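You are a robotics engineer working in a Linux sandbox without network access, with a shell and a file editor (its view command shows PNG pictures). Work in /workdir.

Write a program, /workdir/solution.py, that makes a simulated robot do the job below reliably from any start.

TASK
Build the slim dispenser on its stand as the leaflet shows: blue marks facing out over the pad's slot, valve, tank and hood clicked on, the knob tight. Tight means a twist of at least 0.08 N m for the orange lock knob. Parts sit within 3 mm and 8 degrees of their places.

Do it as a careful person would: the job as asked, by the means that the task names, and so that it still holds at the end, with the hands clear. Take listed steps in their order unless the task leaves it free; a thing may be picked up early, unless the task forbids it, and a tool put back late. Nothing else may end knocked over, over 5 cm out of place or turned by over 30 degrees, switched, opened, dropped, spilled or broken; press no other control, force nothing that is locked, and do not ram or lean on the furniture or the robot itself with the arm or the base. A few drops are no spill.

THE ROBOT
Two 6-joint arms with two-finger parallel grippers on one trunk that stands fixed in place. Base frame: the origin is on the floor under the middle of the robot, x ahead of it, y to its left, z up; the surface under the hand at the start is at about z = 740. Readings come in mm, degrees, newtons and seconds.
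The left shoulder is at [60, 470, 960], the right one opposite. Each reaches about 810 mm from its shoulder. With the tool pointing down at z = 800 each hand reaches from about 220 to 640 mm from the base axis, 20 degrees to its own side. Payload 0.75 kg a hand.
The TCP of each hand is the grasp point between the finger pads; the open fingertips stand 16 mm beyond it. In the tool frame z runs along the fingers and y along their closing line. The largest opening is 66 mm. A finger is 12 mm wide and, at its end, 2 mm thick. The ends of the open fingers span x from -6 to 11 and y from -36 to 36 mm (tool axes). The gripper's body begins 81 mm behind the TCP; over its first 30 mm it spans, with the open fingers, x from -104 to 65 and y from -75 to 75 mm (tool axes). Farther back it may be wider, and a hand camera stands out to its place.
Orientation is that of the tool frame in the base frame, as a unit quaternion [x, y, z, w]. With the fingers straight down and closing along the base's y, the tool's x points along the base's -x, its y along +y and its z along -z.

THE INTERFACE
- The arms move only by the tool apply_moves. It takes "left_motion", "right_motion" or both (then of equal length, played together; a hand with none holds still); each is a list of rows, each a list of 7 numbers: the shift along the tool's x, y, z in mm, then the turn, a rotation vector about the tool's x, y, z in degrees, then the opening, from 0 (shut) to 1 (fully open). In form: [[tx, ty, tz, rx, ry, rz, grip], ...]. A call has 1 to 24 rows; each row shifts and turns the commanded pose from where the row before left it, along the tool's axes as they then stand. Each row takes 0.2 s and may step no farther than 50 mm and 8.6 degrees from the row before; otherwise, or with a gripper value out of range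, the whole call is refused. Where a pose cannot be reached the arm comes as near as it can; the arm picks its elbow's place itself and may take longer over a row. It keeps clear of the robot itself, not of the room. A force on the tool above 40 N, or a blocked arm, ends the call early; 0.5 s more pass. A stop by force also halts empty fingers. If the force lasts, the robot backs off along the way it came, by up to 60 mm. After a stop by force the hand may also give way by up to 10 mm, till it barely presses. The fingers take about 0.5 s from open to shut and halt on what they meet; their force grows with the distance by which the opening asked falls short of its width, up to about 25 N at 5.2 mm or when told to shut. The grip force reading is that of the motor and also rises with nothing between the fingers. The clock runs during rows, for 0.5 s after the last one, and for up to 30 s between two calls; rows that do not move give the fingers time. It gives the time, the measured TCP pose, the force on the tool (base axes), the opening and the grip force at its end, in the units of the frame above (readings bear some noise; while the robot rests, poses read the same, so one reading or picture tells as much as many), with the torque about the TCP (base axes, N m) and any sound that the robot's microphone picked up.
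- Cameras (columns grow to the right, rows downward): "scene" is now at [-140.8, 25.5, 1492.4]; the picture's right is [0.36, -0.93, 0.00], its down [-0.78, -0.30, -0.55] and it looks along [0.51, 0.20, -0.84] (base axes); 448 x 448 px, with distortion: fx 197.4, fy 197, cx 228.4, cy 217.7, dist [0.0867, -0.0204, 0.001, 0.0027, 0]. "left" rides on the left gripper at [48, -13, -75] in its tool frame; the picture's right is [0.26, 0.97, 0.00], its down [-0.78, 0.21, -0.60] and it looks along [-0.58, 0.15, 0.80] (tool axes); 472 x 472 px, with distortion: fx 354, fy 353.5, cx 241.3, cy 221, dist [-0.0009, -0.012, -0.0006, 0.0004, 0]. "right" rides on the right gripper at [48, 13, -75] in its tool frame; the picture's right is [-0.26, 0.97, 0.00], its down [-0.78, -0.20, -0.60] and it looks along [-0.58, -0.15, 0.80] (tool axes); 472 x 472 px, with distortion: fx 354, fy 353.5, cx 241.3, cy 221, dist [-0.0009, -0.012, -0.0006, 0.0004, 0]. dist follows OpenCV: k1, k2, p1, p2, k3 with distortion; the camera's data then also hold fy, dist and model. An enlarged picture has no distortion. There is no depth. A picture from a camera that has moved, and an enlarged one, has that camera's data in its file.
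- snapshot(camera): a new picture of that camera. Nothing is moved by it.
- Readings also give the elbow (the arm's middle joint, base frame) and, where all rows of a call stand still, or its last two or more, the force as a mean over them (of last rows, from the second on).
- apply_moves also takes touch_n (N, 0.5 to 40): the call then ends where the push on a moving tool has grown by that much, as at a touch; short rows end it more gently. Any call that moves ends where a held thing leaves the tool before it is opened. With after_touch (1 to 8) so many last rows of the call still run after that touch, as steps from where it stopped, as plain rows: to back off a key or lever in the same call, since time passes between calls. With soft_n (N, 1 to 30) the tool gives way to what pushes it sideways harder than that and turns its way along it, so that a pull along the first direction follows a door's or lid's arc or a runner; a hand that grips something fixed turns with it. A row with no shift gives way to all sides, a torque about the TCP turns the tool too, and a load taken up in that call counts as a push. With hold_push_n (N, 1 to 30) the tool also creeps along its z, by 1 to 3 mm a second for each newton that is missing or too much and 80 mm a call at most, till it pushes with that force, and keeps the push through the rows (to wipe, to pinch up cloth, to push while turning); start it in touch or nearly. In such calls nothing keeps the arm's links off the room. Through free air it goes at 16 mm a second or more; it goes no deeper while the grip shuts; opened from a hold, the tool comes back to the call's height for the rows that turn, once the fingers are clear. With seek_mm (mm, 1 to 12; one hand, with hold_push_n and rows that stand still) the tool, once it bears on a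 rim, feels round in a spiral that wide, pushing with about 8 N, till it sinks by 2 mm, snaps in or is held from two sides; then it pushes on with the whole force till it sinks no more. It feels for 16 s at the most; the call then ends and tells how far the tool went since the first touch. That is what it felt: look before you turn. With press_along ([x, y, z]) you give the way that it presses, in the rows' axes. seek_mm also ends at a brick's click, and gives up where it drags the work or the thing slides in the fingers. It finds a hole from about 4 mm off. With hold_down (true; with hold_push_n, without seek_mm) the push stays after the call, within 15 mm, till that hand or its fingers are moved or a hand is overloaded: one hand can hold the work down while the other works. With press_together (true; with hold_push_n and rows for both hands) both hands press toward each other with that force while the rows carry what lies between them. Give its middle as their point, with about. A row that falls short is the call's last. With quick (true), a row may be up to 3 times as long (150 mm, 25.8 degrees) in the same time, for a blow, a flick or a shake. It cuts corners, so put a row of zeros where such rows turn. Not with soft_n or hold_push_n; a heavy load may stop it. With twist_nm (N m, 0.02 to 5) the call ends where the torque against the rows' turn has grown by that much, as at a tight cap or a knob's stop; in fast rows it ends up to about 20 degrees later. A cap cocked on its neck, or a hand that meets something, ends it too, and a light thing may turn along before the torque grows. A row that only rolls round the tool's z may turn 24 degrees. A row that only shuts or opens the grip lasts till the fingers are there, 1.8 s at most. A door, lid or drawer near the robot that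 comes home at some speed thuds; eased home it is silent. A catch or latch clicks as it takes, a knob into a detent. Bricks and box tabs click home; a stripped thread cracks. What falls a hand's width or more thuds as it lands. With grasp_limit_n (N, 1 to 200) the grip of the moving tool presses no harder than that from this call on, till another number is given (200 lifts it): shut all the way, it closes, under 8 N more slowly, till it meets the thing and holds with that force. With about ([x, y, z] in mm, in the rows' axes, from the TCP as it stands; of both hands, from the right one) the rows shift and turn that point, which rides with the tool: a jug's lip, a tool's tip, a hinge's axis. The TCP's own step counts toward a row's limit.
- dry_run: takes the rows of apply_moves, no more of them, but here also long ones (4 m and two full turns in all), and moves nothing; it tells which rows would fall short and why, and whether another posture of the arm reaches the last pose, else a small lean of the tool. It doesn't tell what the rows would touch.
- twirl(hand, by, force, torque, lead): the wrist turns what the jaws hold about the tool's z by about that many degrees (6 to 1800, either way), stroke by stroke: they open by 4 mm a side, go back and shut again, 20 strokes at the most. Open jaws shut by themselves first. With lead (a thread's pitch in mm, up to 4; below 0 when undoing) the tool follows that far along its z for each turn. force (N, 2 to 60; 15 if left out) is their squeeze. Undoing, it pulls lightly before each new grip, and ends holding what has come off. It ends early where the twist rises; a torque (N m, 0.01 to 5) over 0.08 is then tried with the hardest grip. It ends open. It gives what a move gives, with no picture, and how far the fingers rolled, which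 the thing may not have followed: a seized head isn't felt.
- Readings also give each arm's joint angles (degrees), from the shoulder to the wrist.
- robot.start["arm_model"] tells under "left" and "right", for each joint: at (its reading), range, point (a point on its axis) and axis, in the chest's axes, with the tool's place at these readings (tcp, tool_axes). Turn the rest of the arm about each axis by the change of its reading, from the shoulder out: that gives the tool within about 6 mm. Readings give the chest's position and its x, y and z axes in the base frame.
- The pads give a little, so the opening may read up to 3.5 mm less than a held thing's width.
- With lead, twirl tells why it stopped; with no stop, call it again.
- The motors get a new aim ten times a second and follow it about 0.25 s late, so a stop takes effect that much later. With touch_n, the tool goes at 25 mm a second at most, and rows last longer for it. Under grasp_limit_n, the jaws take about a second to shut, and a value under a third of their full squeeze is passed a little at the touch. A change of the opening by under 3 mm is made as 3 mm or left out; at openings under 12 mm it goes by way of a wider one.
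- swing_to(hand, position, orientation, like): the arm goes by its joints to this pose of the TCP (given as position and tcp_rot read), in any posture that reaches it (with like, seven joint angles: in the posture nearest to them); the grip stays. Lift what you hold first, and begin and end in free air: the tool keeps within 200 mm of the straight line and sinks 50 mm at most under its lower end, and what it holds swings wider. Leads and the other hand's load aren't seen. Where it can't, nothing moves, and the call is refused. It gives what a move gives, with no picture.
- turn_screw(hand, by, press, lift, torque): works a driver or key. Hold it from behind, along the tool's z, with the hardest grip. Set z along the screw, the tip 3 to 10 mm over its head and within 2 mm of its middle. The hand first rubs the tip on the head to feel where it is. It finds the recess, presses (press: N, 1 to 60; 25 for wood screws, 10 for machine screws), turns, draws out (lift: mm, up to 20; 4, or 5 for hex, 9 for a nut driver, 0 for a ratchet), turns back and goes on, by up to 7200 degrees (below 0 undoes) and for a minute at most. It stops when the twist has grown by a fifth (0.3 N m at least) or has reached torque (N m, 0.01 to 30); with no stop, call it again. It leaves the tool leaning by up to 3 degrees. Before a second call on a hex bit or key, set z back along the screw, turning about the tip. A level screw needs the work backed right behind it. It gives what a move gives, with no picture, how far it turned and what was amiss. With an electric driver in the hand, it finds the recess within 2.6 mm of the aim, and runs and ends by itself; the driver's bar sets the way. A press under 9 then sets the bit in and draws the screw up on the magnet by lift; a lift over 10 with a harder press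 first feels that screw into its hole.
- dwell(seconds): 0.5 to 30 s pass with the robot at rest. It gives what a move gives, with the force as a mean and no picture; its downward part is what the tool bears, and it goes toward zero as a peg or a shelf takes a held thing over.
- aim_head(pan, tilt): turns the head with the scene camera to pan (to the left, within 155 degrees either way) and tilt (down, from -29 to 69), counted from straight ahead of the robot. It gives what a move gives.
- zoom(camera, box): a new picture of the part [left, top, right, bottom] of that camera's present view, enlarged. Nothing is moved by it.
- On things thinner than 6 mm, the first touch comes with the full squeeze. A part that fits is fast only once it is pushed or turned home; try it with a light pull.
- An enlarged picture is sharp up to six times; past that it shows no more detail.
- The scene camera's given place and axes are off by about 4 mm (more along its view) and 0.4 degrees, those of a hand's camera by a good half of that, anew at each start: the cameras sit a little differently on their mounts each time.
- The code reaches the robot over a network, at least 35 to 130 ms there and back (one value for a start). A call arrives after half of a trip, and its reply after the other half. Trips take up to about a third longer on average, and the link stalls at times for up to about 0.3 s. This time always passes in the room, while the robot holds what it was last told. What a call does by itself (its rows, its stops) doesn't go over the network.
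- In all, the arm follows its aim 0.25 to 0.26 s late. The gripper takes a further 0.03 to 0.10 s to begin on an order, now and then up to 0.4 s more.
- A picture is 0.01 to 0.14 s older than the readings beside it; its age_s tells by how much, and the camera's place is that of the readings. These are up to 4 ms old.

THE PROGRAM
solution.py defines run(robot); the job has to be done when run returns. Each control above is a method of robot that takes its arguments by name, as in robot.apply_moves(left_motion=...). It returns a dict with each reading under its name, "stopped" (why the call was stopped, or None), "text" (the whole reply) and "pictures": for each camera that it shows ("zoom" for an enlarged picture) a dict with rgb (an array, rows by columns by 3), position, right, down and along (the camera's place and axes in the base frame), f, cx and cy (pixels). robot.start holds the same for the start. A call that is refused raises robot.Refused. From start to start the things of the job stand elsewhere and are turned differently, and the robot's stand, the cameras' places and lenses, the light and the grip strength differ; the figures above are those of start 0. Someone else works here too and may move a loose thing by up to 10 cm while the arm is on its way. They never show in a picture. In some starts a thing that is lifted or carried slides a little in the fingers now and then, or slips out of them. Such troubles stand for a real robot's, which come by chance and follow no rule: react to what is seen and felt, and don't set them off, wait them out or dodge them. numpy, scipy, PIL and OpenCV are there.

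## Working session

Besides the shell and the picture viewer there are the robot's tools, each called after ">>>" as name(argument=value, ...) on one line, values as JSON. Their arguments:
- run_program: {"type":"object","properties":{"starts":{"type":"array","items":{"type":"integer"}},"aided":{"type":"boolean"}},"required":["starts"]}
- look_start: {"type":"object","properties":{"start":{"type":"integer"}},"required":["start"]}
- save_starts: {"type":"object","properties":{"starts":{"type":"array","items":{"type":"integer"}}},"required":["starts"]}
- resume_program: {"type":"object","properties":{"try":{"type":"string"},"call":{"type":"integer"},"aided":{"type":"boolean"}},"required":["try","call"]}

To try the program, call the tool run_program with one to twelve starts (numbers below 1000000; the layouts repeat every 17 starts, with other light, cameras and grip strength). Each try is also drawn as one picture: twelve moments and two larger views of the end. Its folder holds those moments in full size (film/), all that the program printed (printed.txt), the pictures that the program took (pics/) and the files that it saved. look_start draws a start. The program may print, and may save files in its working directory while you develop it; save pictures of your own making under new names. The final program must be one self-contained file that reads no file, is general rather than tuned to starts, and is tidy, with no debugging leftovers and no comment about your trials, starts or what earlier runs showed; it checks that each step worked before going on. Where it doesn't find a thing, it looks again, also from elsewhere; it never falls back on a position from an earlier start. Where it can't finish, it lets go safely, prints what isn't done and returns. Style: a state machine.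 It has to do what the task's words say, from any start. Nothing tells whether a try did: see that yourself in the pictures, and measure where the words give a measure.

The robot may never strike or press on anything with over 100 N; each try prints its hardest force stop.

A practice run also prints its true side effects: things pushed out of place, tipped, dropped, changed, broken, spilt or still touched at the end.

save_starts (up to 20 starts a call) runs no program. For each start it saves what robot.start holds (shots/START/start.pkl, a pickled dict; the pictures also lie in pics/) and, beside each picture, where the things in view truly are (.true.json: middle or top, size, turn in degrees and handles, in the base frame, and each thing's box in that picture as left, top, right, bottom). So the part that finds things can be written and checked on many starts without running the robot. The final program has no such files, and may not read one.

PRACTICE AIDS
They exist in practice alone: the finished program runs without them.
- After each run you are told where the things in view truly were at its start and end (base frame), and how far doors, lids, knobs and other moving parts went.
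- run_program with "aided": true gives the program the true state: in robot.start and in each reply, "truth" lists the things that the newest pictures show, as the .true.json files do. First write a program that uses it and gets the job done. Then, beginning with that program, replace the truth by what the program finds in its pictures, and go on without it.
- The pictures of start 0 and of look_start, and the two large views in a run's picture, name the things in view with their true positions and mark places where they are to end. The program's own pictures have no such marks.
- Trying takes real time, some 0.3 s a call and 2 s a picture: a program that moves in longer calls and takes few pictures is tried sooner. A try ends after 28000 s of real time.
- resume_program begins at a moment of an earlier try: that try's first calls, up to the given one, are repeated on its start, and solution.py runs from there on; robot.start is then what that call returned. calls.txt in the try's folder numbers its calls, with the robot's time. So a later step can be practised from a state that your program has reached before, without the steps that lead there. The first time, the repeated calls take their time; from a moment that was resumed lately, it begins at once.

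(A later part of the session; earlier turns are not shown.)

```bash
cd /workdir && cat src/a_geom.py src/b_things.py
```

```text
from functools import lru_cache
from itertools import product

import cv2
import numpy as np
from scipy.spatial.transform import Rotation

# --------------------------------------------------------------------------- poses

UP = np.array([0.0, 0.0, 1.0])


def unit(v):
    v = np.asarray(v, float)
    return v / max(np.linalg.norm(v), 1e-12)


def turn(vector):
    """Rotation matrix of a rotation vector in degrees."""
    return cv2.Rodrigues(np.radians(np.asarray(vector, float)))[0]


def turns_about(axis, degrees):
    """Rotation matrices about one axis for an array of angles."""
    K, a = np.cross(np.eye(3), axis), np.radians(degrees)[..., None, None]
    return np.eye(3) + np.sin(a) * K + (1 - np.cos(a)) * (K @ K)


def turn_of(matrix):
    """Rotation vector in degrees of a rotation matrix or pose."""
    return Rotation.from_matrix(matrix[:3, :3]).as_rotvec(degrees=True)


def pose(position=(0, 0, 0), rotation=None):
    T = np.eye(4)
    T[:3, 3] = position
    if rotation is not None:
        T[:3, :3] = rotation
    return T


def spin(x=0.0, y=0.0, z=0.0):
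    return pose(rotation=turn([x, y, z]))


def shift(x=0.0, y=0.0, z=0.0):
    return pose((x, y, z))


def inv(T):
    return pose(-T[:3, :3].T @ T[:3, 3], T[:3, :3].T)


def apply(T, points):
    return np.asarray(points, float) @ T[:3, :3].T + T[:3, 3]


def angle(a, b):
    return np.degrees(np.arccos(np.clip(unit(a) @ unit(b), -1, 1)))


def align(a, b):
    """Shortest rotation that takes direction a to direction b."""
    axis = np.cross(unit(a), unit(b))
    if np.linalg.norm(axis) < 1e-9:
        axis = np.cross(a, (0.31, 0.87, 0.38))
    return turn(unit(axis) * angle(a, b))


def turned_about(T, point, rotation):
    return pose(point) @ pose(rotation=rotation) @ pose(-np.asarray(point)) @ T


def heading(v):
    return np.degrees(np.arctan2(v[..., 1], v[..., 0]))


def wrap(degrees, period=360.0):
    return (degrees + period / 2) % period - period / 2


def blend(A, B, share):
    return pose(A[:3, 3] + share * (B[:3, 3] - A[:3, 3]), A[:3, :3] @ turn(share * turn_of(inv(A) @ B)))


def gap(A, B):
    """Distance in mm and in degrees between two poses."""
    return np.linalg.norm(A[:3, 3] - B[:3, 3]), np.linalg.norm(turn_of(inv(A) @ B))


# --------------------------------------------------------------------------- shapes

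def lathe(profile, paint, at=(0, 0), sides=32):
    """Skin of revolution; the profile of (radius, z) runs up the outside and inward over the top."""
    a = np.arange(sides) * 2 * np.pi / sides
    rings = [np.c_[at[0] + max(r, 0.01) * np.cos(a), at[1] + max(r, 0.01) * np.sin(a), np.full(sides, z)]
             for r, z in profile]
    return np.array(rings), paint


def prism(profile, paint, at=(0, 0)):
    """Skin of rectangles; the profile holds (half length in x, half length in y, z)."""
    corners = np.array([[1, 1], [-1, 1], [-1, -1], [1, -1]])
    rings = [np.c_[corners * np.maximum([hx, hy], 0.01) + at, np.full(4, z)] for hx, hy, z in profile]
    return np.array(rings), paint


def block(hx, hy, z0, z1, paint, at=(0, 0)):
    return prism([(0, 0, z0), (hx, hy, z0), (hx, hy, z1), (0, 0, z1)], paint, at)


def pillow(hx, hy, z0, z1, r, paint):
    """A block with its edges rounded to the radius r."""
    arc = np.radians(np.linspace(0, 90, 6))
    a = (arc + np.radians([[0], [90], [180], [270]])).ravel()
    core = np.repeat([[1, 1], [-1, 1], [-1, -1], [1, -1]], len(arc), axis=0) * (hx - r, hy - r)
    levels = [(np.sin(b), z0 + r - r * np.cos(b)) for b in arc] + [(np.cos(b), z1 - r + r * np.sin(b)) for b in arc]
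    rings = [np.c_[core + max(r * out, 0.01) * np.c_[np.cos(a), np.sin(a)], np.full(len(a), z)] for out, z in levels]
    return np.array([rings[0] * (0.001, 0.001, 1), *rings, rings[-1] * (0.001, 0.001, 1)]), paint


def moved(skin, T):
    return apply(T, skin[0]), skin[1]


class Shape:
    """Quad mesh with its creases. The rim of an open skin counts as a crease, so a flat skin is a printed mark."""

    def __init__(self, skins):
        quads, paints, ends, sides, rims = [], [], [], [], []
        for rings, paint in skins:
            k, n = rings.shape[:2]
            ahead = np.roll(rings, -1, axis=1)
            face = len(paints) + np.arange((k - 1) * n).reshape(k - 1, n)
            quads.append(np.stack([rings[:-1], ahead[:-1], ahead[1:], rings[1:]], 2).reshape(-1, 4, 3))
            paints += [paint] * face.size
            ends += [np.stack([rings, ahead], 2).reshape(-1, 2, 3), np.stack([rings[:-1], rings[1:]], 2).reshape(-1, 2, 3)]
            sides += [np.stack([np.r_[face[:1], face], np.r_[face, face[-1:]]], 2).reshape(-1, 2),
                      np.stack([np.roll(face, 1, axis=1), face], 2).reshape(-1, 2)]
            rims += [np.repeat(np.isin(np.arange(k), (0, k - 1)), n), np.zeros(face.size, bool)]
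        self.quads, self.paints = np.concatenate(quads), np.array(paints)
        normals = np.cross(self.quads[:, 2] - self.quads[:, 0], self.quads[:, 3] - self.quads[:, 1])
        self.areas = np.linalg.norm(normals, axis=1) / 2
        self.normals = normals / np.maximum(2 * self.areas, 1e-12)[:, None]
        self.middles = self.quads.mean(1)
        self.ends, self.sides = np.concatenate(ends), np.concatenate(sides)
        bend = np.einsum('ij,ij->i', self.normals[self.sides[:, 0]], self.normals[self.sides[:, 1]])
        self.crease = (bend < 0.93) | np.concatenate(rims)
        self.usable = np.linalg.norm(self.ends[:, 1] - self.ends[:, 0], axis=1) > 0.1
        self.points = self.quads.reshape(-1, 3)
        self.low, self.high = self.points.min(0), self.points.max(0)
        self.middle = (self.low + self.high) / 2
        self.radius = np.linalg.norm(self.points - self.middle, axis=1).max()

    def facing(self, eye):
        return np.einsum('ij,ij->i', self.normals, eye - self.middles) > 0

    def hides(self, eye, points, slack=0.6):
        """Which points lie behind this shape as seen from the eye (all in the shape's frame)."""
        front = self.facing(eye) & (self.areas > 0.01)
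        q, normals = self.quads[front] - eye, self.normals[front]
        rays = points - eye
        length = np.linalg.norm(rays, axis=1)
        rays = (rays / length[:, None]).astype(np.float32)
        inside = np.ones((len(points), len(q)), bool)
        for i in range(4):
            inside &= rays @ np.cross(q[:, i], q[:, (i + 1) % 4]).astype(np.float32).T <= 1e-4
        row, col = np.nonzero(inside)
        slope = np.minimum(np.einsum('ij,ij->i', rays[row], normals[col]), -1e-6)
        depth = np.einsum('ij,ij->i', q[col, 0], normals[col]) / slope
        hidden = np.zeros(len(points), bool)
        hidden[row[(depth > 0) & (depth < length[row] - np.minimum(slack / np.sqrt(-slope), 5 * slack))]] = True
        return hidden

    def edge_samples(self, eye, spacing):
        """Edge numbers and shares along them for the creases and outlines that face the eye."""
        front = self.facing(eye)[self.sides]
        outline = front[:, 0] != front[:, 1]
        edges = np.nonzero(self.usable & (outline | (self.crease & front.any(1))))[0]
        a, b = self.ends[edges, 0] - eye, self.ends[edges, 1] - eye
        seen = np.linalg.norm(np.cross(a, b), axis=1) / np.linalg.norm(a + b, axis=1) * 2
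        marks = np.r_[0, np.cumsum(seen)]
        along = np.arange(spacing / 2, marks[-1], spacing)
        index = np.searchsorted(marks, along) - 1
        return edges[index], (along - marks[index]) / seen[index]

    def on_edges(self, edges, shares):
        a, b = self.ends[edges, 0], self.ends[edges, 1]
        return a + shares[:, None] * (b - a), (b - a) / np.linalg.norm(b - a, axis=1)[:, None]

    def face_samples(self, eye, count):
        """Points spread over the faces that the eye sees, with their paints."""
        rays = eye - self.middles
        weight = self.areas * np.maximum(np.einsum('ij,ij->i', self.normals, rays), 0)
        marks = np.cumsum(weight)
        k = np.arange(count)
        face = np.searchsorted(marks, (k + 0.5) / count * marks[-1])
        s, t = (0.1 + 0.8 * (k * 0.7549 % 1))[:, None], (0.1 + 0.8 * (k * 0.5698 % 1))[:, None]
        q = self.quads[face]
        points = (1 - t) * ((1 - s) * q[:, 0] + s * q[:, 1]) + t * ((1 - s) * q[:, 3] + s * q[:, 2])
        keep = ~self.hides(eye, points, 0.02)
        return points[keep], self.paints[face[keep]]


class Solid:
    """A box or an upright cylinder that the hands have to keep clear of."""

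    def __init__(self, half, z0, z1, at=(0, 0), placed=np.eye(4)):
        self.round = np.isscalar(half)
        self.half = np.r_[np.ones(2) * half, (z1 - z0) / 2]
        self.placed = placed @ shift(at[0], at[1], (z0 + z1) / 2)
        self.radius = np.linalg.norm(self.half)

    def distance(self, T, points):
        """Signed distances from the points to this solid of a thing at the pose T."""
        T = T @ self.placed
        local = np.abs((points - T[:3, 3]) @ T[:3, :3])
        if self.round:
            local = np.c_[np.hypot(local[:, 0], local[:, 1]), local[:, 2]]
        over = local - self.half[self.round:]
        return np.linalg.norm(np.maximum(over, 0), axis=1) + np.minimum(over.max(1), 0)

    def surface(self, spacing):
        axes = [np.linspace(-h, h, int(2 * h / spacing) + 2) for h in self.half]
        grid = np.stack(np.meshgrid(*axes), -1).reshape(-1, 3)
        grid = grid[(np.abs(grid) > self.half - 1e-6).any(1)]
        if self.round:
            grid[:, :2] *= np.minimum(self.half[0] / np.maximum(np.hypot(grid[:, 0], grid[:, 1]), 1e-6), 1)[:, None]
        return apply(self.placed, grid)


# --------------------------------------------------------------------------- the things of the job

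TABLE = 740.0


class Kind:
    """What a thing looks like and the room it takes. `turns` lists the turns about z that leave it the same
    (None: all of them) and `tilts` the ways it can come to lie: the first `usual` ones are the likeliest, and it may
    be put down in those that `steady` numbers. `seat` is its place in the stand's frame."""

    def __init__(self, skins, solids, turns=(0,), tilts=((0, 0),), usual=1, steady=(), main=None, seat=np.eye(4)):
        self.skins, self.shape, self.solids, self.turns, self.seat = skins, Shape(skins), solids, turns, seat
        self.usual, self.main = usual, main or skins[0][1]
        self.rests = [self.resting(tilt) for tilt in tilts]
        self.steady = [self.rests[i] for i in steady]
        self.surface = np.concatenate([solid.surface(8.0) for solid in solids])

    def resting(self, tilt):
        """Its pose over the point beneath its middle, when it lies on a level top with that tilt."""
        T = spin(*tilt)
        return shift(*-apply(T, self.shape.middle)[:2], -apply(T, self.shape.points)[:, 2].min()) @ T


def dot(radius, z, paint, at=(0, 0)):
    return lathe([(radius, z + 0.05), (0, z + 0.05)], paint, at, 16)


def on_front(skin, x, z):
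    """Moves a flat mark onto the face that looks along -x."""
    return moved(skin, shift(x - 0.05, 0, z) @ spin(y=-90))


STAND = Kind(
    [prism([(55, 50, 0), (55, 50, 3.8), (0, 0, 3.8)], 'steel', (5, 0)),
     prism([(10.3, 21.6, 3.8), (10.3, 21.6, 30)], 'steel', (22.5, 0)),
     block(40.4, 28, 30, 36, 'dark', (-7.6, 0)),
     prism([(29.7, 24.75, 36), (29.7, 24.75, 42), (27.7, 22.75, 45), (26.55, 21.6, 45), (26.55, 21.6, 36)], 'dark'),
     lathe([(12, 36), (12, 50), (7.5, 50), (6, 48.4), (6, 30)], 'dark'),
     prism([(6.5, 21.6, 36), (6.5, 21.6, 52), (5, 20.1, 52), (3.4, 19.4, 40.8), (3.4, 19.4, 36)], 'dark', (-41.6, 0))]
    + [dot(4, 3.8, 'steel', (5 + x, y)) for x in (-45, 45) for y in (-40, 40)],
    [Solid((55, 50), 0, 4, (5, 0)), Solid((11, 22), 4, 30, (22.5, 0)), Solid((40.5, 28), 30, 36, (-7.5, 0)),
     Solid((30, 25), 36, 45), Solid(12, 36, 50), Solid((6.5, 21.6), 36, 52, (-41.6, 0))], main='dark')

RACK = Kind(
    [block(25, 75, 0, 34, 'brown'), dot(3.8, 34.3, 'steel', (18, -68)), dot(3.8, 34.3, 'steel', (-18, 68))]
    + [dot(6.2, 34, 'dark', (0, y)) for y in (-50, 0, 50)],
    [Solid((25, 75), 0, 34)], turns=(0, 180))

HOLDER = Kind(
    [block(20, 35, 0, 4, 'brown'), block(11.5, 27, 4, 20.6, 'brown')],
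    [Solid((20, 35), 0, 4), Solid((11.5, 27), 0, 21)], turns=(0, 180))

PANEL = shift(-21.5, 0, 134.5) @ spin(y=-60)
LEAFLET = Kind(
    [moved(prism([(150, 210, 0), (0, 0, 0)], 'white'), PANEL)],
    [Solid((151, 210), -5, 0, placed=PANEL), Solid((97, 210), 0, 4)])

NOZZLE = Kind(
    [lathe([(0, 0), (2, 0), (5.15, 5.6), (5.15, 29), (12, 29), (12, 40), (7.4, 40), (5.9, 38.6), (5.9, 31.8), (0, 31.8)], 'white')],
    [Solid(5.2, 0, 29), Solid(12, 29, 40)], turns=None, tilts=((0, 0), (0, 73.7), (0, 180)), steady=(1,), seat=shift(z=22))

PUMP = Kind(
    [lathe([(0, 0), (3.6, 0), (5.15, 2), (5.15, 8), (14.1, 8), (14.1, 24), (13.5, 24), (13.5, 36), (7.4, 36), (5.9, 34.6),
            (5.9, 27.5), (0, 27.5)], 'blue')],
    [Solid(5.2, 0, 8), Solid(14, 8, 36)], turns=None, tilts=((0, 0), (0, 90), (0, 180)), steady=(1,), seat=shift(z=54))

VALVE = Kind(
    [lathe([(0, 0), (3.6, 0), (5.15, 2), (5.15, 8), (11, 8), (11, 18), (10, 19), (0, 19)], 'red'), dot(3.9, 19, 'dark')],
    [Solid(5.2, 0, 8), Solid(11, 8, 19)], turns=None, tilts=((0, 0), (0, 47), (0, 90), (0, 180)), steady=(1,), seat=shift(z=82.3))

TANK = Kind(
    [prism([(33, 28, 66), (33, 28, 142), (29.5, 24.4, 142), (29.5, 24.4, 148), (0, 0, 148)], 'white'),
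     prism([(0, 0, 63), (29.9, 24.9, 63), (29.9, 24.9, 0), (33, 28, 0), (33, 28, 66)], 'dark'),
     lathe([(21, 148), (21, 151), (16.5, 151), (16.5, 148.1)], 'white'),
     on_front(prism([(71, 15.5, 0), (0, 0, 0)], 'blue'), -33, 71)],
    [Solid((33, 28), 63, 142), Solid((29.5, 24.5), 142, 148), Solid(21, 148, 151.5)]
    + [Solid((1.5, 28), 0, 63, (x, 0)) for x in (-31.5, 31.5)] + [Solid((33, 1.5), 0, 63, (0, y)) for y in (-26.5, 26.5)],
    tilts=((90, 0), (-90, 0), (0, 0), (0, 90), (0, -90), (0, 180)), usual=2, steady=(0, 1, 2), seat=shift(z=36))

PAD = Kind(
    [pillow(6.9, 23, 17, 63, 3.1, 'grey'), block(2.8, 18.5, 0, 17, 'grey'), on_front(dot(12.1, 0, 'blue'), -6.9, 46.3)],
    [Solid((7, 23), 17, 63), Solid((3, 18.5), 0, 17)], tilts=((0, 90), (0, -90), (90, 0), (-90, 0), (0, 180)), steady=(0, 1), seat=shift(-41.6, 0, 36))

STRAINER = Kind(
    [lathe([(0, 0), (13, 0), (15.1, 2), (15.1, 26.2), (20.3, 26.2), (20.3, 37), (12.9, 37), (12.9, 3), (0, 3)], 'yellow')],
    [Solid(15.1, 0, 26), Solid(20.4, 26, 37)], turns=None, tilts=((0, 0), (0, 78), (0, 180)), steady=(0, 1), seat=shift(z=161.2))

HOOD = Kind(
    [prism([(0, 0, 21), (30, 25, 21), (30, 25, 0), (32.95, 27.9, 0), (32.95, 27.9, 24), (0, 0, 24)], 'dark'),
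     lathe([(3.05, 24), (3.05, 32.7), (2, 34), (0, 34)], 'steel', sides=16)],
    [Solid((33, 28), 0, 24), Solid(3, 24, 34)], turns=(0, 180), tilts=((0, 0), (159, 0), (0, 162), (90, 0), (0, 90)), steady=(0, 4), seat=shift(z=178))

KNOB = Kind(
    [lathe([(0, 11), (3.6, 11), (3.6, 0), (13.3, 0), (13.3, 12.4), (11.8, 14), (0, 14)], 'orange')],
    [Solid(13.3, 0, 14)], turns=None, tilts=((0, 0), (0, 90), (0, 180)), steady=(0, 1), seat=shift(z=202))

MARKS = dict(                           # points on the blue marks, which look along -x
    tank=np.array([(-33, y, z) for y in (-13, 13) for z in range(10, 140, 15)]),
    pad=np.array([(-7, y, 46 + z) for y in (-6, 0, 6) for z in (-6, 0, 6)]))
PARTS = dict(nozzle=NOZZLE, pump=PUMP, valve=VALVE, tank=TANK, pad=PAD, strainer=STRAINER, hood=HOOD, knob=KNOB)
FIXTURES = dict(stand=STAND, rack=RACK, holder=HOLDER, leaflet=LEAFLET)
STORED = dict(rack=dict(pump=shift(0, 0, 26), valve=shift(0, -50, 26)), holder=dict(pad=shift(z=4)))

NEIGHBOUR = Kind(                       # the next work place along the bench, in the stand's frame
    [moved(LEAFLET.skins[0], shift(219, 650)), block(20, 20, 0, 66, 'blue', (-20, 480)), block(70, 60, 0, 135, 'steel', (10, 650))],
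    [Solid((151, 230), -60, 5, placed=shift(219, 650) @ PANEL), Solid(22, 0, 66, (-20, 480)), Solid((110, 65), 0, 140, (-10, 650))])


def loaded(fixture):
    """A fixture together with the parts that it holds at first."""
    skins = [moved(skin, T) for name, T in STORED[fixture].items() for skin in PARTS[name].skins]
    return Kind(FIXTURES[fixture].skins + skins, FIXTURES[fixture].solids)

# --------------------------------------------------------------------------- the gripper

WIDEST = 66.0
TIP = np.array([2.9, 0.0, 16.3])        # between the fingertips, in the tool's frame
BODY = [Solid((32, 75), -125, -81), Solid((52, 26), -160, -81, (-52, 0)), Solid((33, 28), -125, -70, (33, 0)),
        Solid((36, 40), -230, -125)]


def finger_ring(width, back):
    """Corners of one finger's cross-section, so many mm behind its tip."""
    inner, outer = width / 2 - 0.08 + 0.102 * min(back, 62), width / 2 + 1.7 + 0.441 * min(back, 55)
    low, high = -2.1 - 0.36 * min(back, 75), 7.9 + 0.197 * back if back <= 55 else 30
    return [(x, y, TIP[2] - back) for x, y in ((high, outer), (low, outer), (low, inner), (high, inner))]


@lru_cache(16)
def finger_shape(width):
    """Both fingers with their cut-outs; only the edges near the tips are fit for measuring."""
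    rings = np.array([finger_ring(width, back) for back in (90, 64, 55, 42, 0, 0)])
    rings[-1] += 0.999 * (rings[-1].mean(0) - rings[-1])
    notch = np.array([(x, width / 2 - 0.13 + 0.102 * back, TIP[2] - back) for x, back in ((5.6, 37.7), (1.75, 17.7), (-5.4, 37.7))])
    notch = np.array([notch, notch + 0.999 * (notch.mean(0) - notch)])
    shape = Shape([(skin, 'dark') for one in (rings, notch) for skin in (one, (one * (1, -1, 1))[:, ::-1])])
    shape.usable &= shape.ends[:, :, 2].max(1) > -10
    return shape


@lru_cache(16)
def gripper_points(width):
    """Points all over the gripper, with the room that each of them needs."""
    rings = np.array([finger_ring(width, back) for back in (0, 4, 9, 15, 22, 30, 38, 46, 55, 64, 76)])
    finger = np.r_[rings, (rings + np.roll(rings, 1, axis=1)) / 2].reshape(-1, 3)
    points = np.concatenate([finger, finger * (1, -1, 1)] + [solid.surface(18.0) for solid in BODY])
    return points, np.minimum(0.5 + 0.1 * (TIP[2] - points[:, 2]), 9.0)


def leaning(tip, azimuth, lean):
    """Tool pose with the fingertips at a point; it leans from straight down toward the azimuth, camera underneath."""
    return pose(tip, turn([0, 0, azimuth]) @ turn([0, -lean, 0]) @ np.diag([-1.0, 1.0, -1.0])) @ pose(-TIP)


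def backed(T, mm):
    return T @ shift(z=-mm)


def raised(T, mm):
    return shift(z=mm) @ T
```

```bash
cd /workdir && cat src/c_vision.py src/d_kin.py
```

```text
# --------------------------------------------------------------------------- pictures

PAINTS = dict(                          # ranges of hue, saturation and value
    blue=((203, 236), (0.36, 2), (0.15, 2)), brown=((10, 29), (0.3, 0.72), (0.05, 0.52)),
    dark=((-99, 999), (-1, 0.48), (-1, 0.5)), grey=((-99, 999), (-1, 0.24), (0.26, 0.82)),
    steel=((-99, 999), (-1, 0.23), (0.2, 2)), white=((-99, 999), (-1, 0.25), (0.45, 2)),
    orange=((10, 31), (0.64, 2), (0.33, 2)), red=((-12, 10), (0.55, 2), (0.15, 2)),
    yellow=((32, 60), (0.65, 2), (0.15, 2)), wood=((28, 47), (0.22, 0.66), (0.3, 2)))
SHRINK = 3                              # coarse searches run on a picture this many times smaller


def agreement(hsv, paint, slack=0.0):
    """How well colours agree with a paint, from 0 to 1. Slack allows for deep shade and coloured light."""
    low, high = np.array(PAINTS[paint], np.float32).T
    inside = np.minimum(hsv - low + np.float32([8, 0.15, 0.3]) * slack, high - hsv + np.float32([8, 0.15, 0]) * slack)
    return np.clip(inside / np.float32([4, 0.08, 0.08]) + 0.5, 0, 1).min(-1)


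class Fixed:
    def __init__(self, T):
        self.pose = T


class View:
    """One picture without distortion; `frame.pose` tells where its camera is."""

    def __init__(self, picture, frame=None):
        self.rgb = np.ascontiguousarray(picture['rgb'])
        self.f, self.centre = float(picture['f']), np.array([picture['cx'], picture['cy']], float)
        self.size = np.array(self.rgb.shape[1::-1])
        self.frame = frame or Fixed(camera_of(picture))
        self.soft = cv2.GaussianBlur(self.rgb.astype(np.float32), (0, 0), 0.8)
        self.hsv = cv2.cvtColor(self.soft / 255, cv2.COLOR_RGB2HSV)
        self.hsv[..., 0] = wrap(self.hsv[..., 0] - 120) + 120
        self.maps = {}

    @property
    def camera(self):
        return self.frame.pose

    @property
    def eye(self):
        return self.camera[:3, 3]

    def project(self, points):
        local = apply(inv(self.camera), points)
        depth = np.maximum(local[..., 2], 1.0)
        return self.centre + self.f * local[..., :2] / depth[..., None], depth

    def ray(self, uv):
        return self.camera[:3, :3] @ unit(np.r_[(np.asarray(uv) - self.centre) / self.f, 1])

    def at_height(self, uv, z):
        ray = self.ray(uv)
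        return self.eye + ray * (z - self.eye[2]) / min(ray[2], -0.01)

    def within(self, uv, margin=3):
        return ((uv > margin) & (uv < self.size - 1 - margin)).all(-1)

    def paint(self, name):
        if name not in self.maps:
            self.maps[name] = agreement(self.hsv, name)
        return self.maps[name]

    def colours(self, uv):
        u, v = uv.round().astype(int).T
        return self.hsv[v, u]

    def coarse(self, name):
        """A shrunken map with a blank border, of a paint or of the edges across one of eight directions."""
        if ('coarse', name) not in self.maps:
            found = self.edge_maps() if name not in PAINTS else {name: shrunk(self.paint(name))}
            self.maps.update({('coarse', key): np.pad(m, 200) for key, m in found.items()})
        return self.maps['coarse', name]

    def edge_maps(self):
        small = shrunk(np.sqrt(self.soft + 4) * 16)
        gx, gy = cv2.Sobel(small, cv2.CV_32F, 1, 0) / 8, cv2.Sobel(small, cv2.CV_32F, 0, 1) / 8
        best = (gx ** 2 + gy ** 2).argmax(2)[..., None]
        gx, gy = np.take_along_axis(gx, best, 2)[..., 0], np.take_along_axis(gy, best, 2)[..., 0]
        power, way = gx ** 2 + gy ** 2, np.arctan2(gy, gx)
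        power = power / (power + 4.0 ** 2)
        return {k: cv2.GaussianBlur(power * (np.cos(way - k * np.pi / 8) ** 6 - 0.22), (0, 0), 0.8) for k in range(8)}


def blocked(eye, points, blockers):
    """Which points lie behind any of the blockers, given as pairs of shape and pose."""
    hidden = np.zeros(len(points), bool)
    for shape, T in blockers:
        source, local = apply(inv(T), eye), apply(inv(T), points)
        rays = local - source
        share = np.clip(rays @ (shape.middle - source) / (rays ** 2).sum(1), 0, 1)
        near = ~hidden & (np.linalg.norm(source + share[:, None] * rays - shape.middle, axis=1) < shape.radius)
        if near.any():
            hidden[near] = shape.hides(source, local[near])
    return hidden


def shrunk(image):
    rows, columns = np.array(image.shape[:2]) // SHRINK
    return cv2.resize(image[:rows * SHRINK, :columns * SHRINK], (columns, rows), interpolation=cv2.INTER_AREA)


def camera_of(picture):
    u, _, vt = np.linalg.svd(np.c_[picture['right'], picture['down'], picture['along']])
    return pose(picture['position'], u @ vt)


def joined(tiles):
    """One picture out of several enlarged parts of the same view."""
    f = np.mean([t['f'] for t in tiles])
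    corners = np.array([[(0 - t['cx'], 0 - t['cy']), np.array(t['rgb'].shape[1::-1]) - (t['cx'], t['cy'])] for t in tiles])
    corners = corners * f / np.array([t['f'] for t in tiles])[:, None, None]
    low, high = corners[:, 0].min(0), corners[:, 1].max(0)
    rgb = np.zeros((*(high - low).astype(int)[::-1], 3), np.uint8)
    for tile, corner in zip(tiles, corners[:, 0]):
        cv2.warpAffine(tile['rgb'], np.c_[np.eye(2) * f / tile['f'], corner - low], rgb.shape[1::-1], rgb,
                       cv2.INTER_LINEAR, cv2.BORDER_TRANSPARENT)
    return dict(tiles[0], rgb=rgb, f=f, cx=-low[0], cy=-low[1])


# --------------------------------------------------------------------------- fitting shapes to pictures

class Trace:
    """The visible edges of a shape in one view, with the picture's edges found near them."""

    def __init__(self, view, shape, T, blockers=(), spacing=5.0, margin=3):
        eye = apply(inv(T), view.eye)
        depth = np.linalg.norm(eye - shape.middle)
        self.edges, self.shares = shape.edge_samples(eye, max(spacing * depth / view.f, shape.radius / 45))
        points, ways = shape.on_edges(self.edges, self.shares)
        own = ~shape.hides(eye, points)
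        keep = own & view.within(view.project(apply(T, points))[0], margin)
        keep[keep] = ~blocked(view.eye, apply(T, points[keep]), blockers)
        self.share_seen = keep.sum() / max(own.sum(), 1)
        self.view, self.points, self.ways = view, points[keep], ways[keep]
        self.edges, self.shares = self.edges[keep], self.shares[keep]
        self.place(T)

    def place(self, T):
        self.uv = self.view.project(apply(T, self.points))[0]
        along = self.view.project(apply(T, self.points + 0.1 * self.ways))[0] - self.uv
        self.along = along / np.maximum(np.linalg.norm(along, axis=1), 1e-9)[:, None]
        self.across = self.along[:, ::-1] * (1, -1)

    def search(self, reach, keep=4):
        """Finds the strongest steps in colour across each edge, up to `reach` pixels from it."""
        steps = np.arange(-reach - 2, reach + 3, dtype=float)
        grid = self.uv[:, None] + steps[None, :, None] * self.across[:, None]
        profile = sum(cv2.remap(self.view.soft, (grid + t * self.along[:, None]).astype(np.float32), None,
                                cv2.INTER_LINEAR, borderMode=cv2.BORDER_REPLICATE) for t in (-3, -1.5, 0, 1.5, 3)) / 5
        slope = np.linalg.norm(profile[:, 2:] - profile[:, :-2], axis=2) / 2
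        left, mid, right = slope[:, :-2], slope[:, 1:-1], slope[:, 2:]
        peaks = np.where((mid >= left) & (mid > right), mid, 0) * 8 / np.sqrt(profile[:, 2:-2].mean(2) + 4)
        best = np.argsort(-peaks, axis=1)[:, :keep]
        fine = (left - right) / np.minimum(2 * (left - 2 * mid + right), -1e-6)
        self.offsets = steps[2:-2][best] + np.clip(np.take_along_axis(fine, best, 1), -0.5, 0.5)
        height = np.take_along_axis(peaks, best, 1)
        self.strength = height ** 2 / (height ** 2 + 3.0 ** 2) * np.sqrt(height / np.maximum(height[:, :1], 1e-6))

    def errors(self, points, scale):
        """Signed distances in pixels from the projected points to the likeliest found edges, and their weights."""
        moved_by = np.einsum('ij,ij->i', self.view.project(points)[0] - self.uv, self.across)
        errors = self.offsets - moved_by[:, None]
        weights = self.strength / (1 + (errors / scale) ** 2) ** 2
        best = weights.argmax(1)[:, None]
        return np.take_along_axis(errors, best, 1)[:, 0], np.take_along_axis(weights, best, 1)[:, 0]

    def slopes(self, points, pivot):
        """Change of those distances per mm of shift and per degree of turn about the pivot."""
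        camera = self.view.camera
        local = apply(inv(camera), points)
        g = np.c_[self.across, -np.einsum('ij,ij->i', self.across, local[:, :2]) / local[:, 2]]
        g = (g * self.view.f / local[:, 2:]) @ camera[:3, :3].T
        return np.c_[g, np.radians(np.cross(points - pivot, g))]


def painted(view, shape, T, blockers, count=80):
    """Pixels that should show the shape's faces, with their paints."""
    points, paints = shape.face_samples(apply(inv(T), view.eye), count)
    points = apply(T, points)
    keep = ~blocked(view.eye, points, blockers)
    return view.project(points[keep])[0], paints[keep]


def change(shape, A, B):
    """Shift of the shape's middle and turn about it, from pose A to pose B."""
    return np.r_[apply(B, shape.middle) - apply(A, shape.middle), turn_of(B @ inv(A))]


def changed(shape, T, step):
    return pose(step[:3]) @ turned_about(T, apply(T, shape.middle), turn(step[3:]))


class Fit:
    """A shape's pose fitted to the edges in a view, starting at T. `cover` is the covariance of its change from
    the prior pose. `weight` and `pull` hold what the picture alone says, as a quadratic about the result."""

    def __init__(self, view, shape, T, cover, prior=None, blockers=(), reaches=(10, 6, 4, 2)):
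        prior = T if prior is None else prior
        stiffness = np.linalg.inv(cover + np.eye(6) * 1e-6)
        self.pose, self.score, self.likeness, self.share_seen = T, 0.0, 0.0, 0.0
        self.edges = self.paint = 0.0
        per_mm = view.f / view.project(apply(T, shape.middle))[1]
        for i, reach in enumerate(reaches):
            if i % 2 == 0:
                trace = Trace(view, shape, T, blockers)
            if len(trace.points) < 12:
                return
            trace.place(T)
            trace.search(reach)
            for scale in (0.8, 0.6, 0.4, 0.4):
                points = apply(T, trace.points)
                errors, weights = trace.errors(points, max(reach * scale, 0.25 * per_mm, 1.0))
                J = trace.slopes(points, apply(T, shape.middle))
                weights = weights / ((0.6 * reach) ** 2 + (0.3 * per_mm) ** 2)
                self.weight, pull = J.T @ (J * weights[:, None]), J.T @ (errors * weights)
                step = np.linalg.solve(stiffness + self.weight, pull - stiffness @ change(shape, prior, T))
                T, self.pull = changed(shape, T, step), pull - self.weight @ step
        self.pose, self.share_seen = T, trace.share_seen
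        self.edges = float(trace.errors(apply(T, trace.points), max(2.0, 0.45 * per_mm))[1].mean())
        spots, paints = painted(view, shape, T, blockers)
        inside = view.within(spots, 0)
        colours, paints = view.colours(spots[inside]), paints[inside]
        strict, self.paint = (sum(agreement(colours[paints == paint], paint, slack).sum() for paint in set(paints))
                              / max(len(paints), 1) for slack in (0.0, 1.0))
        self.score = self.edges * min(1.0, strict + 0.2)
        self.likeness = self.edges * min(1.0, self.paint + 0.4)


def slide(view, shape, T, reach_mm, blockers=(), count=3):
    """Slides the shape's edges and paints over the picture. Returns the best scores, each with the ray on which
    the shape's middle then lies."""
    uv, depth = view.project(apply(T, shape.middle))
    reach = int(min(reach_mm * view.f / depth / SHRINK, 60)) + 1
    trace = Trace(view, shape, T, blockers, 6.0, -reach * SHRINK // 2)
    spots, paints = painted(view, shape, T, blockers, 50)
    if len(trace.points) < 10 or not len(spots):
        return []
    ways = np.round(np.arctan2(trace.across[:, 1], trace.across[:, 0]) / np.pi * 8).astype(int) % 8
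    score = np.zeros((2 * reach + 1,) * 2, np.float32)
    for places, names, weight in ((trace.uv, ways, 1.0), (spots, paints, 0.5)):
        corners = np.round(np.clip(places + 0.5, -300, view.size + 300) / SHRINK - 0.5).astype(int) + 200 - reach
        for (u, v), name in zip(corners, names):
            score += view.coarse(name)[v:v + 2 * reach + 1, u:u + 2 * reach + 1] * (weight / len(names))
    found = []
    for _ in range(count):
        v, u = np.unravel_index(score.argmax(), score.shape)
        found.append((float(score[v, u]) * trace.share_seen ** 0.3, view.ray(uv + (np.array([u, v]) - reach) * SHRINK)))
        score[max(v - 3, 0):v + 4, max(u - 3, 0):u + 4] = -1
    return found


def blobs(view, paint, size, height, allowed, blockers, count):
    """Places at that height where a patch of the paint, about that many mm across, stands out."""
    depth = np.linalg.norm(view.at_height(view.size / 2, height) - view.eye)
    sigma = 0.3 * size * view.f / depth / SHRINK
    small = view.paint(paint).copy()
    for shape, T in blockers:
        for quad in view.project(apply(T, shape.quads))[0]:
            cv2.fillConvexPoly(small, quad.round().astype(np.int32), 0)
    small = shrunk(small)
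    strength = cv2.GaussianBlur(small, (0, 0), sigma) - 0.6 * cv2.GaussianBlur(small, (0, 0), 2.5 * sigma)
    rows, columns = np.nonzero((strength > 0.06) & (strength == cv2.dilate(strength, np.ones((2 * int(sigma) + 3,) * 2))))
    order = np.argsort(-strength[rows, columns])
    places = [view.at_height((np.array([columns[i], rows[i]]) + 0.5) * SHRINK, height) for i in order]
    return [place for place in places if allowed(place)][:count]


def table_outline(view):
    """The outline of the bench's top in the base frame's x and y."""
    wood = cv2.morphologyEx(shrunk(view.paint('wood')), cv2.MORPH_OPEN, np.ones((5, 5))) > 0.7
    _, labels, sizes, _ = cv2.connectedComponentsWithStats(wood.astype(np.uint8))
    large = 1 + np.nonzero(sizes[1:, cv2.CC_STAT_AREA] > 0.03 * wood.sum())[0]
    corners = cv2.convexHull(np.argwhere(np.isin(labels, large))[:, ::-1].astype(np.int32))[:, 0]
    return np.float32([view.at_height((uv + 0.5) * SHRINK, TABLE)[:2] for uv in corners])


def lying_cover(mm=15.0, degrees=8.0):
    return np.diag([mm, mm, 0.3, 0.1, 0.1, degrees]) ** 2


def best_placed(view, shape, starts, reach_mm, blockers, reaches=(7, 5, 3, 2)):
    """The best fit of a shape that keeps its height and tilt, out of several rough poses."""
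    trials = []
    for T in starts:
        middle = apply(T, shape.middle)
        trials += [(score, pose(view.eye + ray * (middle[2] - view.eye[2]) / ray[2] - middle) @ T)
                   for score, ray in slide(view, shape, T, reach_mm, blockers, 2)]
    trials.sort(key=lambda trial: -trial[0])
    fits = [Fit(view, shape, T, lying_cover(), blockers=blockers, reaches=reaches) for _, T in trials[:6]]
    return max(fits, key=merit, default=None)


def merit(fit):
    return fit.score * min(1.0, 0.4 + fit.share_seen)


def hunt(view, kind, rests, allowed, blockers):
    """Fits for a thing that lies somewhere on the table in one of the given ways, the best first."""
    shape, fits = kind.shape, []
    main = shape.paints == kind.main
    heart = np.average(shape.middles[main], axis=0, weights=shape.areas[main])
    size = np.median(np.ptp(shape.quads[main].reshape(-1, 3), axis=0))
    for rest in rests:
        span = 360 if abs(rest[2, 2]) < 0.99 else 360 // len(kind.turns) if kind.turns else 1
        turned = [spin(z=yaw) @ rest for yaw in range(0, span, 12)]
        for place in blobs(view, kind.main, size, TABLE + apply(rest, heart)[2], allowed, blockers, 6):
            fits.append(best_placed(view, shape, [pose(place - apply(T, heart)) @ T for T in turned], 10 + size / 2, blockers))
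    return sorted((fit for fit in fits if fit and allowed(apply(fit.pose, shape.middle))), key=merit, reverse=True)
# --------------------------------------------------------------------------- arm kinematics

TURNING = [0, 1, 3, 4, 5, 6]        # the joints that move, out of the seven that are read


class Chain:
    """Six turning joints with a ball wrist, in the base frame."""

    def __init__(self, model, chest):
        self.at = np.array(model['at'], float)[TURNING]
        self.limits = np.array(model['range'], float)[TURNING]
        self.points = apply(chest, np.array(model['point'], float)[TURNING])
        self.axes = np.array([unit(chest[:3, :3] @ a) for a in np.array(model['axis'], float)[TURNING]])
        u, _, vt = np.linalg.svd(np.array(model['tool_axes'], float).T)
        self.home = chest @ pose(model['tcp'], u @ vt)
        self.shoulder, elbow, wrist = self.points[1], self.points[2], self.points[4]
        self.upper, self.lower = np.linalg.norm(elbow - self.shoulder), np.linalg.norm(wrist - elbow)
        self.wrist = apply(inv(self.home), wrist)
        self.bend = angle(elbow - self.shoulder, wrist - elbow)
        self.rise = 90 - angle(elbow - self.shoulder, UP)
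        self.azimuth = heading(wrist - self.shoulder)
        self.forearm = np.c_[self.axes[3], self.axes[2], np.cross(self.axes[3], self.axes[2])]
        self.outward = np.sign(self.axes[3] @ (wrist - elbow))

    def links(self, q):
        """How each link has moved from its place in the model."""
        T, moves = np.eye(4), []
        for point, axis, change in zip(self.points, self.axes, q - self.at):
            R = turn(axis * change)
            T = T @ pose(point - R @ point, R)
            moves.append(T)
        return moves

    def tool(self, q):
        return self.links(q)[-1] @ self.home

    def jacobian(self, q):
        """Shift (mm) and turn (degrees) of the tool per degree of each joint."""
        moves = self.links(q)
        tcp = (moves[-1] @ self.home)[:3, 3]
        axes = np.array([T[:3, :3] @ a for T, a in zip(moves, self.axes)])
        points = np.array([apply(T, p) for T, p in zip(moves, self.points)])
        return np.r_[np.radians(np.cross(axes, tcp - points)).T, axes.T]

    def solve(self, T):
        """Joint angles for one pose or many, elbow up and wrist bent down; NaN where a pose lies out of reach."""
        R = T[..., :3, :3]
        reach = R @ self.wrist + T[..., :3, 3] - self.shoulder
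        far = np.linalg.norm(reach, axis=-1)
        far = np.where((120 < far) & (far < self.upper + self.lower - 0.5), far, np.nan)
        bend = np.degrees(np.arccos((far ** 2 - self.upper ** 2 - self.lower ** 2) / (2 * self.upper * self.lower)))
        rise = np.degrees(np.arcsin(reach[..., 2] / far)
                          + np.arccos((far ** 2 + self.upper ** 2 - self.lower ** 2) / (2 * far * self.upper)))
        waist = wrap(heading(reach) - self.azimuth) * np.sign(self.axes[0, 2])
        shoulder, elbow = self.rise - rise, bend - self.bend
        arm = turns_about(self.axes[0], waist) @ turns_about(self.axes[1], shoulder + elbow)
        along, out, side = np.moveaxis((R[..., None, :, 2] @ arm @ self.forearm)[..., 0, :] * self.outward, -1, 0)
        roll = np.degrees(np.arctan2(out, -side)) - self.at[3]
        pitch = np.degrees(np.arccos(np.clip(along, -1, 1))) - self.at[4]
        bent = arm @ turns_about(self.axes[3], roll) @ turns_about(self.axes[4], pitch)
        x, turned = self.home[:3, 0], (R[..., None, :, 0] @ bent)[..., 0, :]
        twist = wrap(self.at[5] + np.degrees(np.arctan2(turned @ np.cross(self.axes[5], x), turned @ x))) - self.at[5]
        return self.at + np.stack([waist, shoulder, elbow, roll, pitch, twist], -1)


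def chest_of(reading):
    return pose(reading['chest position'], np.array(reading['chest axes'], float).T)


def tool_of(reading, side):
    return pose(reading[side + '_position'], Rotation.from_quat(reading[side + '_tcp_rot']).as_matrix())
```

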